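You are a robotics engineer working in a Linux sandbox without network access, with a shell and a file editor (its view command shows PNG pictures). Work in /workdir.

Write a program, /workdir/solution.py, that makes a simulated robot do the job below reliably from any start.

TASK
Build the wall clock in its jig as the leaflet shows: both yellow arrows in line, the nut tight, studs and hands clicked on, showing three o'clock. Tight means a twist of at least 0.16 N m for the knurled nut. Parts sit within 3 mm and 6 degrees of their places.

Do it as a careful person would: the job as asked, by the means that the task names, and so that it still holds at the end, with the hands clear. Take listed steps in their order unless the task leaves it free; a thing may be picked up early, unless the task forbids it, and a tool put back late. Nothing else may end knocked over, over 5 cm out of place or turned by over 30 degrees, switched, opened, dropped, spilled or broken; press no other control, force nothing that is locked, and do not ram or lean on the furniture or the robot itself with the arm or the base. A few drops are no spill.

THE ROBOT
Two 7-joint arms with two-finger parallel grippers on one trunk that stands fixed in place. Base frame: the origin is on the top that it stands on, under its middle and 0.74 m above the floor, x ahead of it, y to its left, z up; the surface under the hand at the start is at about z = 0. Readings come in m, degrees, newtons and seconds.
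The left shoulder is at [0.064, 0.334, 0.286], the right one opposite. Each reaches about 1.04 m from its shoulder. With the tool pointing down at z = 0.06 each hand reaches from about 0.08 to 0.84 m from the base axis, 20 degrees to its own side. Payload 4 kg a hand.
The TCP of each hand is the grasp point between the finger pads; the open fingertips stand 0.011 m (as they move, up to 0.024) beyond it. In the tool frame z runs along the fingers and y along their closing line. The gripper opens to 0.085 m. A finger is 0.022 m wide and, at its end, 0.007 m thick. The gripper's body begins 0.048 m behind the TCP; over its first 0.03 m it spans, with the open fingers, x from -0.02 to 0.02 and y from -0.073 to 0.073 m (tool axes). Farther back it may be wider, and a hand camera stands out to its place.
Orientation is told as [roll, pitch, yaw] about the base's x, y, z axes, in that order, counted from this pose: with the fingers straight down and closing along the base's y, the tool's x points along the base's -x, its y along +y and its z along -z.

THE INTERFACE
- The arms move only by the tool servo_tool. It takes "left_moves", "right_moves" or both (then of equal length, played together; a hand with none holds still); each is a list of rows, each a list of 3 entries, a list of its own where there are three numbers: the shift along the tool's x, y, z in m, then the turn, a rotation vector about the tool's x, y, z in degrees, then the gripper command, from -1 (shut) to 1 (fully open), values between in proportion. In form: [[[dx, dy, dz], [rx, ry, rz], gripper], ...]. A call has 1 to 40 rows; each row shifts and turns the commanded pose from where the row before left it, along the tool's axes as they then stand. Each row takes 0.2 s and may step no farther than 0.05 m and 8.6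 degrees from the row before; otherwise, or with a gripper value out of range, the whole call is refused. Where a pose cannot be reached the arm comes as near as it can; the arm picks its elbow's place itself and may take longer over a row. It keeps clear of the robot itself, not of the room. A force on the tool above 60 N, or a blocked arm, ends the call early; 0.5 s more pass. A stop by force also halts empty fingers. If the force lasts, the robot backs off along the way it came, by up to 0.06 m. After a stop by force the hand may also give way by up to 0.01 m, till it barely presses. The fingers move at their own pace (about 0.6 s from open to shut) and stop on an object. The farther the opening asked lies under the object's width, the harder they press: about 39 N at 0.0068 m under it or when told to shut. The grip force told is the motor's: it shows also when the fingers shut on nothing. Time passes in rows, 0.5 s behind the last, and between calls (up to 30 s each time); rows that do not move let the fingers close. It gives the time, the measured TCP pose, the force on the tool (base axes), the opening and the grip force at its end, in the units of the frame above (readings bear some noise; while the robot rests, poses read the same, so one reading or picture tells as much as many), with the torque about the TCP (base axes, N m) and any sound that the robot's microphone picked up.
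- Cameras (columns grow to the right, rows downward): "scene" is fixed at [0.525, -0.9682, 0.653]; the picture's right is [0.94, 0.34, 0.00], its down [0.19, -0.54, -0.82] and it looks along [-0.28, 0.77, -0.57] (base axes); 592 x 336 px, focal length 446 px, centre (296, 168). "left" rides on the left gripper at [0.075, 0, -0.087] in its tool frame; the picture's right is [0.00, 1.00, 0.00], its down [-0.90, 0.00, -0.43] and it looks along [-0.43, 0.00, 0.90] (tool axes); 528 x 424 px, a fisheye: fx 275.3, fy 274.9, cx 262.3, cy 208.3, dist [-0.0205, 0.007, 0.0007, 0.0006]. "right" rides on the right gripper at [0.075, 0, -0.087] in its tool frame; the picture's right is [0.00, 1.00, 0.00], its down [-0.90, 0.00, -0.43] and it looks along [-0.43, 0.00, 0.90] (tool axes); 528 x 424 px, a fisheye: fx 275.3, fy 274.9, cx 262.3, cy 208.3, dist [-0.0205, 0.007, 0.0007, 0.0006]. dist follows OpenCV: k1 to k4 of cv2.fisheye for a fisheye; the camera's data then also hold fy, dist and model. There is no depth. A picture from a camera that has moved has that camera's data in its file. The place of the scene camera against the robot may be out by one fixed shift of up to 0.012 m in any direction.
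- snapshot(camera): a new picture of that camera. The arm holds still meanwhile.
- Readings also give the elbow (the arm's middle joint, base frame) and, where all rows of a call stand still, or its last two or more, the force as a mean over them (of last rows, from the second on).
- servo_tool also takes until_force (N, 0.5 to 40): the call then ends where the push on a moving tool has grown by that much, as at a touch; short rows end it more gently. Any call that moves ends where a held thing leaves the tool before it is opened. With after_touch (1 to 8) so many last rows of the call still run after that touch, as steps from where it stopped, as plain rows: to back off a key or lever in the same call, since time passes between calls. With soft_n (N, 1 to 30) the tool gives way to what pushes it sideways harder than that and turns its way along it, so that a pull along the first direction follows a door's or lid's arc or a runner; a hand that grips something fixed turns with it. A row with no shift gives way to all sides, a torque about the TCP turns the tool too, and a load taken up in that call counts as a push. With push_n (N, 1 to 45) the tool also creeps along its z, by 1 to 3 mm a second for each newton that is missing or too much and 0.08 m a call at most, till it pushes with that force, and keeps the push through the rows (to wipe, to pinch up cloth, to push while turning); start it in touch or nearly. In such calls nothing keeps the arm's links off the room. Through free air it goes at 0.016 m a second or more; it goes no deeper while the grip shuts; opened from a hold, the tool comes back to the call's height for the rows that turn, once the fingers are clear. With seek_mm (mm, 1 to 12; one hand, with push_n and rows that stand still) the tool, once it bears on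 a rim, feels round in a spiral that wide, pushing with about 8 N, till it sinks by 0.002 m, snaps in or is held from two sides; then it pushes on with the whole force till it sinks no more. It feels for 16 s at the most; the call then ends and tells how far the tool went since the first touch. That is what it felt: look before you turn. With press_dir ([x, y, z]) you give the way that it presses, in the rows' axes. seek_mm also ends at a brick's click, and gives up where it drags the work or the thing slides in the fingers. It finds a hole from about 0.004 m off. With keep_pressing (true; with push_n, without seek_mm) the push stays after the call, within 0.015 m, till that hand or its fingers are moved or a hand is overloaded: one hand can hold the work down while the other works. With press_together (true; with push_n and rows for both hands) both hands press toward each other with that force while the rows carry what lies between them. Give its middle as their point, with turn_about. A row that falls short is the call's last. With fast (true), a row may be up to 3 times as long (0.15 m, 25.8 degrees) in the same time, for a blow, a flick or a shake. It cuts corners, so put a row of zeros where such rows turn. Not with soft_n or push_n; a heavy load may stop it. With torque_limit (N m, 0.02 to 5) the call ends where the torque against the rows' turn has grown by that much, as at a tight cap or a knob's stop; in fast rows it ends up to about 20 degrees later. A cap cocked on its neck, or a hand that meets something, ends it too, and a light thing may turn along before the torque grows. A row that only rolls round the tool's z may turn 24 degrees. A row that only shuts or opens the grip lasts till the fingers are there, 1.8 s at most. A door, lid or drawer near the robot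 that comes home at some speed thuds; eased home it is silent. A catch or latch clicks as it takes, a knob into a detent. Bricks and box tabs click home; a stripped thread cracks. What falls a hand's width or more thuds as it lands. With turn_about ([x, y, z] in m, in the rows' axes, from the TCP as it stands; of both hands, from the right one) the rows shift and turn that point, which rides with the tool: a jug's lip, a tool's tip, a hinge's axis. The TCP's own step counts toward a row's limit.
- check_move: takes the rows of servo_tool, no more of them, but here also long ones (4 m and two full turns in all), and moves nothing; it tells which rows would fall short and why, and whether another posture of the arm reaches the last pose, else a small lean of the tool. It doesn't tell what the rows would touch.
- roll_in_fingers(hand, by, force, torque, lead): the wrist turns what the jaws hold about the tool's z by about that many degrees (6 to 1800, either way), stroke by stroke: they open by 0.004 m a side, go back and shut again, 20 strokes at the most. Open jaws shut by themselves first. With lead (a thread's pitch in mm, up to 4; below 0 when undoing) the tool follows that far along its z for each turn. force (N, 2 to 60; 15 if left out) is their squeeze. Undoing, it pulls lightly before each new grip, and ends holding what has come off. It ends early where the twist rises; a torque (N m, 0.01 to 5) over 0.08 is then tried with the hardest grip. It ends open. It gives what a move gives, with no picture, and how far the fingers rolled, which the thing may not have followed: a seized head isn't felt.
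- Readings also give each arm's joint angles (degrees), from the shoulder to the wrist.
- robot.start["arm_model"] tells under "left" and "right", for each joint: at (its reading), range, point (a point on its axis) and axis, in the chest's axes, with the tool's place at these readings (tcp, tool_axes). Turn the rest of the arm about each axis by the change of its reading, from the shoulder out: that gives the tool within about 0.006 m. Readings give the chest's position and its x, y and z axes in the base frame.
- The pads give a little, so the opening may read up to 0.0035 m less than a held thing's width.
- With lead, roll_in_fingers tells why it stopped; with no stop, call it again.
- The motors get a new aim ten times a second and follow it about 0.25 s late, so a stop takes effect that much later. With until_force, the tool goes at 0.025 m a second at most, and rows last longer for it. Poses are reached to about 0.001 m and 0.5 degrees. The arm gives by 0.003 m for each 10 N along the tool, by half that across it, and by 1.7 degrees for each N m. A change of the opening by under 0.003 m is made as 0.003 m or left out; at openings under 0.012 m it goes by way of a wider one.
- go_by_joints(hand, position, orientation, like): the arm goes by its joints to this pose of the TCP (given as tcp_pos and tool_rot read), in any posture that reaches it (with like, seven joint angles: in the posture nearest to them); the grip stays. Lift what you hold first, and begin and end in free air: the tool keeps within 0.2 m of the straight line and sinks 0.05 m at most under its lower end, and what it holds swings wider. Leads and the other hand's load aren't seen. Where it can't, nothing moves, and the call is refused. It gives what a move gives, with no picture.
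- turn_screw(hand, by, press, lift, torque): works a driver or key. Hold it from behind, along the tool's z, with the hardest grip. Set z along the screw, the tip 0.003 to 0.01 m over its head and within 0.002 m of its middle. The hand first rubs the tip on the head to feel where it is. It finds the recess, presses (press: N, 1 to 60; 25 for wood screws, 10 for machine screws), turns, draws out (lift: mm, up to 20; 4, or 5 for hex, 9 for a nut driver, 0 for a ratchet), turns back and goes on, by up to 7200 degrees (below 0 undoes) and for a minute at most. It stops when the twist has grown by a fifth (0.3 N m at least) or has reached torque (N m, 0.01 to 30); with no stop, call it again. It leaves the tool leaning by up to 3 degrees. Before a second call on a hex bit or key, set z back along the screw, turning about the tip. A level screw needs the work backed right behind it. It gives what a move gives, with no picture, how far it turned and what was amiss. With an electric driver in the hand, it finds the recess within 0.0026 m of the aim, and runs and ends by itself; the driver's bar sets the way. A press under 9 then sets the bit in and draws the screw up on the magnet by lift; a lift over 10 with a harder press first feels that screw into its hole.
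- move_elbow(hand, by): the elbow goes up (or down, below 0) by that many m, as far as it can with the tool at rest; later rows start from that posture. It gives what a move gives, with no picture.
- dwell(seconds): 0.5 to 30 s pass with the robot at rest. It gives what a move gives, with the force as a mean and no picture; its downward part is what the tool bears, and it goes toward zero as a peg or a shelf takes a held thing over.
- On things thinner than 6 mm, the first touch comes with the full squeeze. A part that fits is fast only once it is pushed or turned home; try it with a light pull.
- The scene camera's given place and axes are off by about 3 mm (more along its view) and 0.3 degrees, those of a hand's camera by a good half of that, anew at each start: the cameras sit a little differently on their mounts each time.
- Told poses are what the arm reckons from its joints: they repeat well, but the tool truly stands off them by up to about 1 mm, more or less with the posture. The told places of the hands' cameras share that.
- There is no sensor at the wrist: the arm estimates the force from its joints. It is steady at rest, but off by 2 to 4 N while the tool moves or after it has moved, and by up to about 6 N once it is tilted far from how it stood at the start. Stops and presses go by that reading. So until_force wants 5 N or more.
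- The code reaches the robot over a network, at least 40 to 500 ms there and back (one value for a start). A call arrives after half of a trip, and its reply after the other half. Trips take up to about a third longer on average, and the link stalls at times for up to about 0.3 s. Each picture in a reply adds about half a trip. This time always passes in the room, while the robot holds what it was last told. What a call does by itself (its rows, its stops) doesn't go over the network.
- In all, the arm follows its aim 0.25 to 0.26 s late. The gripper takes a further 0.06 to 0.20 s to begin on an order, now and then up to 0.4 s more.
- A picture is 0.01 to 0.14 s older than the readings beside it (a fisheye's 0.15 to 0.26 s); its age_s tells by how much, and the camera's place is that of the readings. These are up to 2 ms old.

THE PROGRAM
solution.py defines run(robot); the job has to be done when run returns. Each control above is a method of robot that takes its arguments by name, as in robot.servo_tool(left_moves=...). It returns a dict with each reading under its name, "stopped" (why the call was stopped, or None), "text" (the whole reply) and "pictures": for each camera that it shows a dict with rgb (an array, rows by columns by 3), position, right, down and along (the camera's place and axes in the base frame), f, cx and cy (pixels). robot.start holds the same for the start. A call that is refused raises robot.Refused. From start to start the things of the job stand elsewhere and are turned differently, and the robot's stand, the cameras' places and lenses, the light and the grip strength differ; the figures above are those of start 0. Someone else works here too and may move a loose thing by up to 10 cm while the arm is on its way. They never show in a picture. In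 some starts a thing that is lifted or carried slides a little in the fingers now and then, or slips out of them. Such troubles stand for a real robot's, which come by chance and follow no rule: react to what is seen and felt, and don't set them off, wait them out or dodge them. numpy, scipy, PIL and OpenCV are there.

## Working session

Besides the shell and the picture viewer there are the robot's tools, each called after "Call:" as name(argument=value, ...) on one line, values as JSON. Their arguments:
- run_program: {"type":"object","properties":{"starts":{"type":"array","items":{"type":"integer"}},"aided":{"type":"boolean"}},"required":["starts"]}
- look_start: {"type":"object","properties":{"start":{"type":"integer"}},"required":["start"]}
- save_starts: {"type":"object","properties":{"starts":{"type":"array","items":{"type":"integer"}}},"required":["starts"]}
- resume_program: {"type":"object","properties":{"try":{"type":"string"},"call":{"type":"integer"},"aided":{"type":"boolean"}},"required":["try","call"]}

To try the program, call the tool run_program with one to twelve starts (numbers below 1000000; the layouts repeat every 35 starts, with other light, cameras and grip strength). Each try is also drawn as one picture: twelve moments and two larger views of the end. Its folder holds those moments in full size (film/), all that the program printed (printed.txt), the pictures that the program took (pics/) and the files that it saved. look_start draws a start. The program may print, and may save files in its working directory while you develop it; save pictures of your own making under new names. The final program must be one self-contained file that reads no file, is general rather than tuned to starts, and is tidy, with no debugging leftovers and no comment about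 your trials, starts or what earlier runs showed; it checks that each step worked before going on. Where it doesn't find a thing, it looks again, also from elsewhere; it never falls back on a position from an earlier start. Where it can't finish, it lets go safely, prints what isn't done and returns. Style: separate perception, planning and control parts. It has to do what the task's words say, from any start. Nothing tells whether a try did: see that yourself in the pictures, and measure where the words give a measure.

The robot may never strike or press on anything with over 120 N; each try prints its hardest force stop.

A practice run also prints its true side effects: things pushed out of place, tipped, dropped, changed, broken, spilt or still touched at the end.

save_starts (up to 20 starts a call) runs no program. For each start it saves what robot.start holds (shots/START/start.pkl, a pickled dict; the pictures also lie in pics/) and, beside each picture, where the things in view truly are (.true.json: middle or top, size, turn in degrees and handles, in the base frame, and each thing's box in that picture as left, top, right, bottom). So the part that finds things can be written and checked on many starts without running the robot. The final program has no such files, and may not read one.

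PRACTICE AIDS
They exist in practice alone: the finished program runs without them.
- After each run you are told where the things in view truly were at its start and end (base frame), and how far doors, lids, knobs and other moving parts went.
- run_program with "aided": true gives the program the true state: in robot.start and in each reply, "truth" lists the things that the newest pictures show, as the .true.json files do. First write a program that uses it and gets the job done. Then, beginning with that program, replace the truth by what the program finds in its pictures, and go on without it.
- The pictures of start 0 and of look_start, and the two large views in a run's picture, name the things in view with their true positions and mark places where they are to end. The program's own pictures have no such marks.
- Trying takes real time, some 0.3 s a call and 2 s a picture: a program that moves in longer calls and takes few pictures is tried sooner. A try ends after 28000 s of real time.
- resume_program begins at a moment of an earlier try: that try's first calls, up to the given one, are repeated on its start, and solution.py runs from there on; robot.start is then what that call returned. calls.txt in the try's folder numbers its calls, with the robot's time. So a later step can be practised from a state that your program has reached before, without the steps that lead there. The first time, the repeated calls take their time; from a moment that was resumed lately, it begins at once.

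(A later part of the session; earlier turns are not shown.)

```bash
cd /workdir; ls; wc -l src/*
```

```text
exp
pics
runs
shots
solution.py
src
start0
tools
v
   265 src/10_geometry.py
   184 src/20_models.py
   173 src/30_camera.py
   232 src/40_finding.py
   217 src/50_scene.py
   268 src/60_kinematics.py
   396 src/65_grasps.py
   125 src/70_control.py
   135 src/80_crew.py
   145 src/82_search.py
   321 src/85_handling.py
    97 src/90_job.py
  2558 total
```

```bash
cd /workdir; cat src/10_geometry.py src/20_models.py
```

```text
"""Builds the wall clock in its jig, in the order of the leaflet.

Parts of the program:
  geometry    poses and convex solids
  models      shapes of the parts, the fixtures and the robot's hand
  perception  cameras, outline fitting, finding things in pictures
  planning    arm kinematics, clearance, choice of grasps and routes
  control     moving the arms and feeling for contact
  the job     the leaflet's steps, each one checked and repeated if need be
"""
import functools
import itertools

import cv2
import numpy as np
from scipy.optimize import least_squares
from scipy.spatial.transform import Rotation

MM = 0.001
X, Y, Z = np.eye(3)


# ======================================================================================
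# Geometry
# ======================================================================================

def unit(v):
    v = np.asarray(v, float)
    return v / (np.linalg.norm(v, axis=-1, keepdims=True) + 1e-12)


def apart(a, b):
    """How far two places lie apart, seen from above."""
    return np.linalg.norm((np.asarray(a) - b)[..., :2], axis=-1)


def wrap(degrees):
    return (degrees + 180.0) % 360.0 - 180.0


def heading(v):
    return float(np.degrees(np.arctan2(v[1], v[0])))


def direction(degrees):
    return np.array([np.cos(np.radians(degrees)), np.sin(np.radians(degrees)), 0.0])


def angle_between(a, b):
    return float(np.degrees(np.arccos(np.clip(unit(a) @ unit(b), -1.0, 1.0))))


def turn(axis, degrees):
    return Rotation.from_rotvec(unit(axis) * degrees, degrees=True).as_matrix()


def turn_vector(rotation):
    """Rotation vector in degrees."""
    return Rotation.from_matrix(rotation).as_rotvec(degrees=True)


def shortest_turn(a, b):
    """The smallest rotation that takes direction a to direction b."""
    axis = np.cross(unit(a), unit(b))
    if np.linalg.norm(axis) < 1e-9:
        axis = np.cross(a, X if abs(unit(a)[0]) < 0.9 else Y)
    return turn(axis, angle_between(a, b))


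def orthonormal(matrix):
    u, _, vt = np.linalg.svd(matrix)
    return u @ vt


class Pose:
    """A rigid placement: position p and rotation R (its columns are the axes)."""

    def __init__(self, p=(0.0, 0.0, 0.0), R=None):
        self.p = np.array(p, float)
        self.R = np.eye(3) if R is None else np.array(R, float)

    @staticmethod
    def level(p, yaw):
        return Pose(p, turn(Z, yaw))

    def __matmul__(self, other):
        return Pose(self.p + self.R @ other.p, self.R @ other.R)

    def inverse(self):
        return Pose(-self.R.T @ self.p, self.R.T)

    def apply(self, points):
        return np.asarray(points, float) @ self.R.T + self.p

    def local(self, points):
        return (np.asarray(points, float) - self.p) @ self.R

    def shifted(self, offset):
        return Pose(self.p + offset, self.R)

    def raised(self, height):
        return self.shifted(Z * height)

    def turned(self, rotation, about=None):
        about = self.p if about is None else about
        return Pose(about + rotation @ (self.p - about), rotation @ self.R)

    def nudged(self, move):
        """Shifted by the first three numbers (m) and turned by the last three (radians)."""
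        return Pose(self.p + move[:3], Rotation.from_rotvec(move[3:]).as_matrix() @ self.R)

    def toward(self, other, share):
        """The pose that lies this share of the straight way to another."""
        swing = Rotation.from_rotvec(turn_vector(other.R @ self.R.T) * share, degrees=True)
        return Pose(self.p + (other.p - self.p) * share, swing.as_matrix() @ self.R)

    def gap(self, other):
        """Distance (m) and angle (degrees) to another pose."""
        return (float(np.linalg.norm(other.p - self.p)),
                float(np.linalg.norm(turn_vector(other.R @ self.R.T))))

    @property
    def axis(self):
        return self.R[:, 2]

    @property
    def yaw(self):
        return heading(self.R[:, 0])

    @property
    def tilt(self):
        return angle_between(self.axis, Z)


class Prism:
    """A convex polygon (anticlockwise, in mm) drawn out from height low to high (mm)."""

    def __init__(self, corners, low, high, tone=None):
        self.corners = np.array(corners, float) * MM
        self.low, self.high, self.tone = low * MM, high * MM, tone
        self.sides = np.roll(self.corners, -1, 0) - self.corners
        self.normals = unit(self.sides[:, ::-1] * [1.0, -1.0])
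        self.offsets = (self.normals * self.corners).sum(1)
        self.planes = np.vstack([np.c_[self.normals, np.zeros(len(self.normals))], Z, -Z])
        self.levels = np.r_[self.offsets, self.high, -self.low]

    def vertices(self):
        return np.vstack([np.c_[self.corners, np.full(len(self.corners), z)] for z in (self.low, self.high)])

    def distance(self, points):
        """Distance of points from the surface, below zero inside."""
        side = (points[..., :2] @ self.normals.T - self.offsets).max(-1)
        cap = np.maximum(points[..., 2] - self.high, self.low - points[..., 2])
        return np.where((side > 0) & (cap > 0), np.hypot(side, cap), np.maximum(side, cap))

    def skin(self, spacing):
        """Points about so many mm apart on the surface of the bounding box."""
        low, high = self.vertices().min(0), self.vertices().max(0)
        ticks = [np.linspace(a, b, int((b - a) / MM / spacing) + 2) for a, b in zip(low, high)]
        grid = np.stack(np.meshgrid(*ticks), -1).reshape(-1, 3)
        return grid[((grid == low) | (grid == high)).any(1)]

    def crossing(self, eye, points, grow=0.0):
        """Where the lines from the eye through the points enter and leave (the points lie at 1)."""
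        room = self.levels + grow - self.planes @ eye
        rate = (points - eye) @ self.planes.T
        at = room / np.where(np.abs(rate) < 1e-12, 1e-12, rate)
        return np.where(rate < 0, at, 0.0).max(1), np.where(rate >= 0, at, np.inf).min(1)


def box(x, y, z, tone=None):
    return Prism([(x[0], y[0]), (x[1], y[0]), (x[1], y[1]), (x[0], y[1])], z[0], z[1], tone)


def circle(radius, centre=(0.0, 0.0), sides=24):
    angles = np.arange(sides) * 2 * np.pi / sides
    return np.c_[np.cos(angles), np.sin(angles)] * radius / np.cos(np.pi / sides) + centre


def cylinder(radius, z, centre=(0.0, 0.0), tone=None, sides=24):
    return Prism(circle(radius, centre, sides), z[0], z[1], tone)


def spaced_along(starts, ends, spacing):
    """Evenly spaced points on segments: the points, their tangents and their segments' numbers."""
    counts = np.maximum(1, np.round(np.linalg.norm(ends - starts, axis=1) / spacing)).astype(int)
    owner = np.repeat(np.arange(len(starts)), counts)
    share = (np.arange(counts.sum()) - np.repeat(np.cumsum(counts) - counts, counts) + 0.5) / counts[owner]
    return starts[owner] + (ends - starts)[owner] * share[:, None], unit(ends - starts)[owner], owner


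class Shape:
    """Solids with flat marks (polygon in mm, height in mm, +1 or -1 for the side it faces) and holes for studs."""

    def __init__(self, solids, marks=(), holes=(), spacing=1.5, creases=False):
        self.solids, self.holes = list(solids), np.reshape(holes, (-1, 2)) * MM
        self.spacing, self.creases = spacing, creases
        marks = [*marks, *[(circle(3.3, hole, 16)[::-1], solids[0].high / MM, 1) for hole in holes]]
        points, tangents, faces, owners = [], [], [], []

        def add(starts, ends, first, second, owner):
            spots, along, segment = spaced_along(starts, ends, spacing * MM)
            points.append(spots)
            tangents.append(along)
            faces.append(np.stack([first[segment], second[segment]], 1))
            owners.append(np.full(len(spots), owner))

        for number, solid in enumerate(self.solids):
            count = len(solid.corners)
            bottom, top = solid.vertices().reshape(2, count, 3)
            side, up = solid.planes[:count], np.tile(Z, (count, 1))
            add(top, np.roll(top, -1, 0), up, side, number)
            add(np.roll(bottom, -1, 0), bottom, -up, side, number)
            add(top, bottom, side, np.roll(side, 1, 0), number)
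        for polygon, height, facing in marks:
            ring = np.c_[polygon, np.full(len(polygon), height)][::facing] * MM
            up = np.tile(Z * facing, (len(ring), 1))
            add(ring, np.roll(ring, -1, 0), up, -up, -1)
        self.points, self.tangents = np.vstack(points), np.vstack(tangents)
        self.faces, self.owners = np.vstack(faces), np.concatenate(owners)
        self.low, self.high = self.vertices().min(0), self.vertices().max(0)

    def vertices(self):
        return np.vstack([solid.vertices() for solid in self.solids])

    def distance(self, points):
        return np.min([solid.distance(points) for solid in self.solids], 0)

    def in_hole(self, points):
        return (np.linalg.norm(points[:, None, :2] - self.holes, axis=2) < 5 * MM).any(1) & (points[:, 2] > 0)

    def top_under(self, points):
        """The height of the highest top face that lies under each point, or just above it."""
        tops = np.zeros(len(points))
        for solid in self.solids:
            over = (points[:, :2] @ solid.normals.T < solid.offsets).all(1) & (points[:, 2] > solid.high - 4 * MM)
            tops[over] = np.maximum(tops[over], solid.high)
        return np.where(self.in_hole(points), 0.0, tops)

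    def hides(self, eye, points, grow=0.0):
        hidden = np.zeros(len(points), bool)
        for solid in self.solids:
            enter, leave = solid.crossing(eye, points, grow)
            hidden |= (enter < leave) & (enter < 1.0)
        return hidden

    def outline(self, pose, eye):
        """Edge points seen from the eye, with tangents that keep the shape or its better lit face on the left."""
        eye = pose.local(eye)
        first, second = (np.einsum("ijk,ik->ij", self.faces, eye - self.points) > 0).T
        seen = np.where(self.owners < 0, first, first != second)
        if self.creases:
            light = self.faces @ pose.R[2]
            crease = first & second & (np.abs(light[:, 0] - light[:, 1]) > 0.4) & (self.owners == 0)
            seen, first = seen | crease, np.where(crease, light[:, 0] > light[:, 1], first)
        index = np.flatnonzero(seen)
        points, owners = self.points[index], self.owners[index]
        keep = np.ones(len(index), bool)
        tones = np.array([solid.tone for solid in self.solids] + [None], object)[owners]
        for number, solid in enumerate(self.solids):
            enter, leave = solid.crossing(eye, points, 0.05 * MM)
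            alike = (tones == solid.tone) & (solid.tone is not None)
            keep &= ~((owners != number) & (enter < leave) & ((enter < 0.997) | alike))
        index = index[keep]
        return pose.apply(self.points[index]), self.tangents[index] @ pose.R.T * np.where(first[index], 1, -1)[:, None]


# ======================================================================================
# Models (sizes in mm; every shape has z up and x toward its arrow, hanger or tip)
# ======================================================================================

POCKET_FLOOR, DISC_LEVEL, SHAFT_TOP = 40.0, 52.0, 91.0
MOVEMENT_HEIGHT = 16.0
DISC_RADIUS, DISC_THICKNESS = 90.0, 14.0
HOUR_RING, ARROW_RING = 74.0, 55.0
PEG_RING = [80.1 * direction(angle)[:2] for angle in range(0, 360, 60)]
HOUR_SPOTS = {hour: HOUR_RING * direction(-30.0 * hour) for hour in range(1, 13)}
RACK_SPOTS = [(x, y) for x in (-42, 0, 42) for y in (-63, -21, 21, 63)]
WASHER_PEGS = [(-40, 52), (-40, 0), (-40, -52)]
HAND_PEGS = [(3, 39), (45, 39)]

JIG = Shape([cylinder(90, (0, 5.2), sides=48), box((-51.5, 51.5), (-51.5, 51.5), (6, POCKET_FLOOR)),
             box((51, 124), (-19.7, 19.7), (0, 38.6)),
             *[box(x, y, (POCKET_FLOOR, 47)) for x, y in [
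                 ((-34, -31), (-31, 31)), ((-31, 31), (-34, -31)), ((-31, 31), (31, 34)),
                 ((31, 34), (-31, -14)), ((31, 34), (14, 31))]],
             box((-11, 11), (89, 111), (0, 3)), box((-11, 11), (-111, -89), (0, 3)),
             *[cylinder(5.75, (6, 52), spot, sides=16) for spot in PEG_RING]],
            marks=[([(98.9, -13.8), (120.8, 0), (98.9, 13.8)], 39.3, 1),
                   ([(95.3, -18), (123.3, -18), (123.3, 18), (95.3, 18)], 39.1, 1)], spacing=3)
TRAY = Shape([box((-65, 65), (-75, 75), (0, 8)), box((-8, 58), (-2, 6), (8, 18)),
              *[cylinder(8, (8, 18), spot, sides=16) for spot in WASHER_PEGS],
              *[cylinder(4, (18, 24), spot, sides=12) for spot in WASHER_PEGS],
              *[cylinder(5, (8, 18), spot, sides=12) for spot in HAND_PEGS]], spacing=3)
RACK = Shape([box((-57, 57), (-78, 78), (0, 12))], holes=RACK_SPOTS, spacing=3)
PEDESTAL = Shape([cylinder(60, (0, 50))], spacing=10)
LEAFLET = Shape([box((0, 1), (-202.5, 202.5), (22, 312))], spacing=8)
LEAFLET_LEAN = 30.0

# Room that the arms keep out of: the table, the leaflet's stand, and all behind it or far beside it.
TABLE = Shape([box((-2000, 2000), (-2000, 2000), (-100, 0))], spacing=5000)
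LEAFLET_STAND = Shape([box((-3, 200), (-210, 210), (18, 320))], spacing=5000)
SURROUNDINGS = Shape([box((222, 900), (-2000, 2000), (0, 2000)), box((-2000, 2000), (735, 1500), (0, 2000))],
                     spacing=5000)
UNSEEN = Shape([box((200, 2000), (-2000, 2000), (0, 300))], spacing=5000)

MOVEMENT = Shape([Prism([(27.8, -26.3), (27.8, 26.3), (26.3, 27.8), (-26.3, 27.8), (-27.8, 26.3), (-27.8, -26.3),
                         (-26.3, -27.8), (26.3, -27.8)], 1.2, 15.2), box((28, 46), (-10, 10), (3, 4.5)),
                  cylinder(5, (MOVEMENT_HEIGHT, 35), sides=16), cylinder(3.1, (35, 43.5), sides=12),
                  cylinder(1.4, (43.5, 51), sides=8)])
DISC = Shape([cylinder(DISC_RADIUS, (0, DISC_THICKNESS), sides=72)], holes=[spot[:2] for spot in HOUR_SPOTS.values()],
             spacing=1.3)
RUBBER_WASHER = Shape([cylinder(13, (0, 2))], marks=[(circle(5.5)[::-1], 2, 1)])
STEEL_WASHER = Shape([cylinder(11.4, (0, 1.6))], marks=[(circle(5.3)[::-1], 1.6, 1)])
NUT = Shape([cylinder(11.7, (0, 7))], marks=[(circle(4.8)[::-1], 7, 1)])
PIN = [cylinder(2.9, (-5, 0), tone="one", sides=12), cylinder(1.9, (-6.5, -5), tone="one", sides=8)]
GOLD_STUD = Shape([cylinder(8.8, (0, 9), tone="one"), *PIN], spacing=1)
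WHITE_STUD = Shape([cylinder(5.9, (0, 9), tone="one"), *PIN], spacing=1, creases=True)


def clock_hand(length, shoulder, half_width):
    blade = [(5, -3.1), (shoulder, -half_width), (length, 0), (shoulder, half_width), (5, 3.1)]
    return Shape([cylinder(7, (0, 7), tone="one"), Prism(blade, 0, 1.5, "one")])


HOUR_HAND = clock_hand(47, 33, 5.6)
MINUTE_HAND = clock_hand(66, 46, 4.1)


def ramp(value, nil, full):
    return np.clip((value - nil) / (full - nil), 0.0, 1.0)


def whiteness(colour):
    return colour.min(-1)


def yellowness(colour):
    return 0.4 * (colour[..., 1] - colour[..., 2])


def redness(colour):
    return 0.4 * (colour[..., 0] - colour[..., 1])


def is_grey(colour):
    return ramp(colour.max(-1) - colour.min(-1), 0.58, 0.40)


def is_brass(colour):
    return ramp(colour @ [-1.0, 2.0, -1.0], 0.25, 0.45) * ramp(colour @ [1.0, -1.0, 0.0], -0.2, 0.0)


def is_red(colour):
    return ramp(colour @ [1.0, -1.0, 0.0], 0.55, 0.85) * ramp(colour @ [0.0, 1.0, -1.0], -0.4, -0.1)


class Finish:
    """How a surface looks. Of a colour (log of r, g, b), the tint rises toward it and the hue is 1 on it."""

    def __init__(self, tint=None, hue=None):
        self.tint, self.hue = tint, hue


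PLAIN, METAL, WHITE = Finish(), Finish(None, is_grey), Finish(whiteness, is_grey)
BRASS, RED = Finish(yellowness, is_brass), Finish(redness, is_red)


class Kind:
    """A sort of part; least_score is how well pictures must bear it out."""

    def __init__(self, name, shape, count, finish, least_score, spins=False, two_sided=False):
        self.name, self.shape, self.count, self.finish, self.least_score = name, shape, count, finish, least_score
        self.spins, self.two_sided = spins, two_sided
        self.middle = (shape.low + np.minimum(shape.high, [1.0, 1.0, MOVEMENT_HEIGHT * MM])) / 2
        self.radius = float(np.linalg.norm(shape.vertices() - self.middle, axis=1).max())
        self.feet = np.vstack([shape.points, shape.points * [0.6, 0.6, 1.0]])

    def turn_between(self, pose, other):
        """The angle between two poses, as far as it shows on such a part."""
        angle = angle_between(pose.axis, other.axis) if self.spins else pose.gap(other)[1]
        return min(angle, 180.0 - angle) if self.two_sided else angle


MOVEMENT_KIND = Kind("movement", MOVEMENT, 1, PLAIN, 0.38)
DISC_KIND = Kind("disc", DISC, 1, PLAIN, 0.55)
RUBBER_KIND = Kind("rubber washer", RUBBER_WASHER, 1, RED, 0.42, spins=True, two_sided=True)
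STEEL_KIND = Kind("steel washer", STEEL_WASHER, 1, METAL, 0.48, spins=True, two_sided=True)
NUT_KIND = Kind("knurled nut", NUT, 1, BRASS, 0.33, spins=True, two_sided=True)
GOLD_KIND = Kind("gold stud", GOLD_STUD, 4, BRASS, 0.38, spins=True)
WHITE_KIND = Kind("white stud", WHITE_STUD, 8, WHITE, 0.36, spins=True)
HOUR_KIND = Kind("hour hand", HOUR_HAND, 1, WHITE, 0.48)
MINUTE_KIND = Kind("minute hand", MINUTE_HAND, 1, WHITE, 0.5)
STUD_KINDS, HAND_KINDS, WASHER_KINDS = [GOLD_KIND, WHITE_KIND], [MINUTE_KIND, HOUR_KIND], [RUBBER_KIND, STEEL_KIND]
SMALL_KINDS = [MOVEMENT_KIND, *HAND_KINDS, NUT_KIND, *WASHER_KINDS, *STUD_KINDS]

# The robot's hand, in its tool frame.
DOWN = np.diag([-1.0, 1.0, -1.0])
FULL_OPENING = 0.085
PAD_HALF_WIDTH = 0.011
MOUNT = Pose([0.075, 0, -0.0873], orthonormal(np.array([[0, 1, 0], [-0.903, 0, -0.4297], [-0.4297, 0, 0.903]]).T))
FISHEYE_FIELD = 1.02
CLEAR_EDGE = 0.15


def fingertip(opening):
    """How far the fingertips stand beyond the TCP."""
    return float(np.interp(opening / MM, [0, 12, 20, 30, 45, 60, 72, 85], [23.8, 24.1, 24.0, 23.3, 21.5, 18.8, 15.4, 10.9])) * MM


def finger_solids(opening, inner=0.0, outer=0.0):
    """Pads and knuckles; the pads are grown toward each other and sideways by so many mm."""
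    gap, tip = opening / 2 / MM, fingertip(opening) / MM
    solids = []
    for side in (-1, 1):
        for half_width, (near, far), z in [(11 + outer, (-inner, 7.5 + outer), (tip - 37.5, tip)),
                                           (16 + outer, (0, 18 + outer), (tip - 45, tip - 35)),
                                           (20 + outer, (-8, 32 + outer), (tip - 62, tip - 45))]:
            solids.append(box((-half_width, half_width), sorted([side * (gap + near), side * (gap + far)]), z))
    return solids


def palm_solids(opening, margin=0.0):
    half_span = max(66.0, opening / 2 / MM + 32)
    blocks = [((-20, 20), (-half_span, half_span), (-100, fingertip(opening) / MM - 62)),
              ((-32, 32), (-40, 40), (-100, -70)), ((-42, 42), (-43, 43), (-170, -100)),
              ((40, 102), (-22, 22), (-122, -80)), ((-62, -35), (-28, 28), (-122, -85)),
              ((40, 86), (-46, 46), (-168, -138))]
    return [box(*[(low - margin, high + margin) for low, high in block]) for block in blocks]


def hand_outline(opening):
    """What of the own hand hides things from its camera."""
    palm = box((-22, 22), (-75, 75), (-100, fingertip(opening) / MM - 62))
    return Shape([*finger_solids(opening, 0.8, 1.0), palm], spacing=50)


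def upright(points, radius):
    """A round bar between two points (m), as a shape with its pose."""
    low, high = np.array(points, float)
    length = np.linalg.norm(high - low) / MM
    return Shape([cylinder(radius, (0, length), sides=8)], spacing=500), Pose(low, shortest_turn(Z, high - low))


# What stands on the table as part of the robot's trunk: the mast and the arms' feet.
TRUNK = [(Shape([cylinder(49, (0, 42), sides=16), cylinder(28, (42, 90), sides=8),
                 box((-122, 72), (-32, 32), (88, 127))], spacing=500), Pose()),
         upright([(0.02, 0, 0.11), (-0.1, 0, 0.6)], 24),
         upright([(0.06, 0.33, 0), (0.06, 0.33, 0.2)], 52), upright([(0.06, -0.33, 0), (0.06, -0.33, 0.2)], 52)]
```

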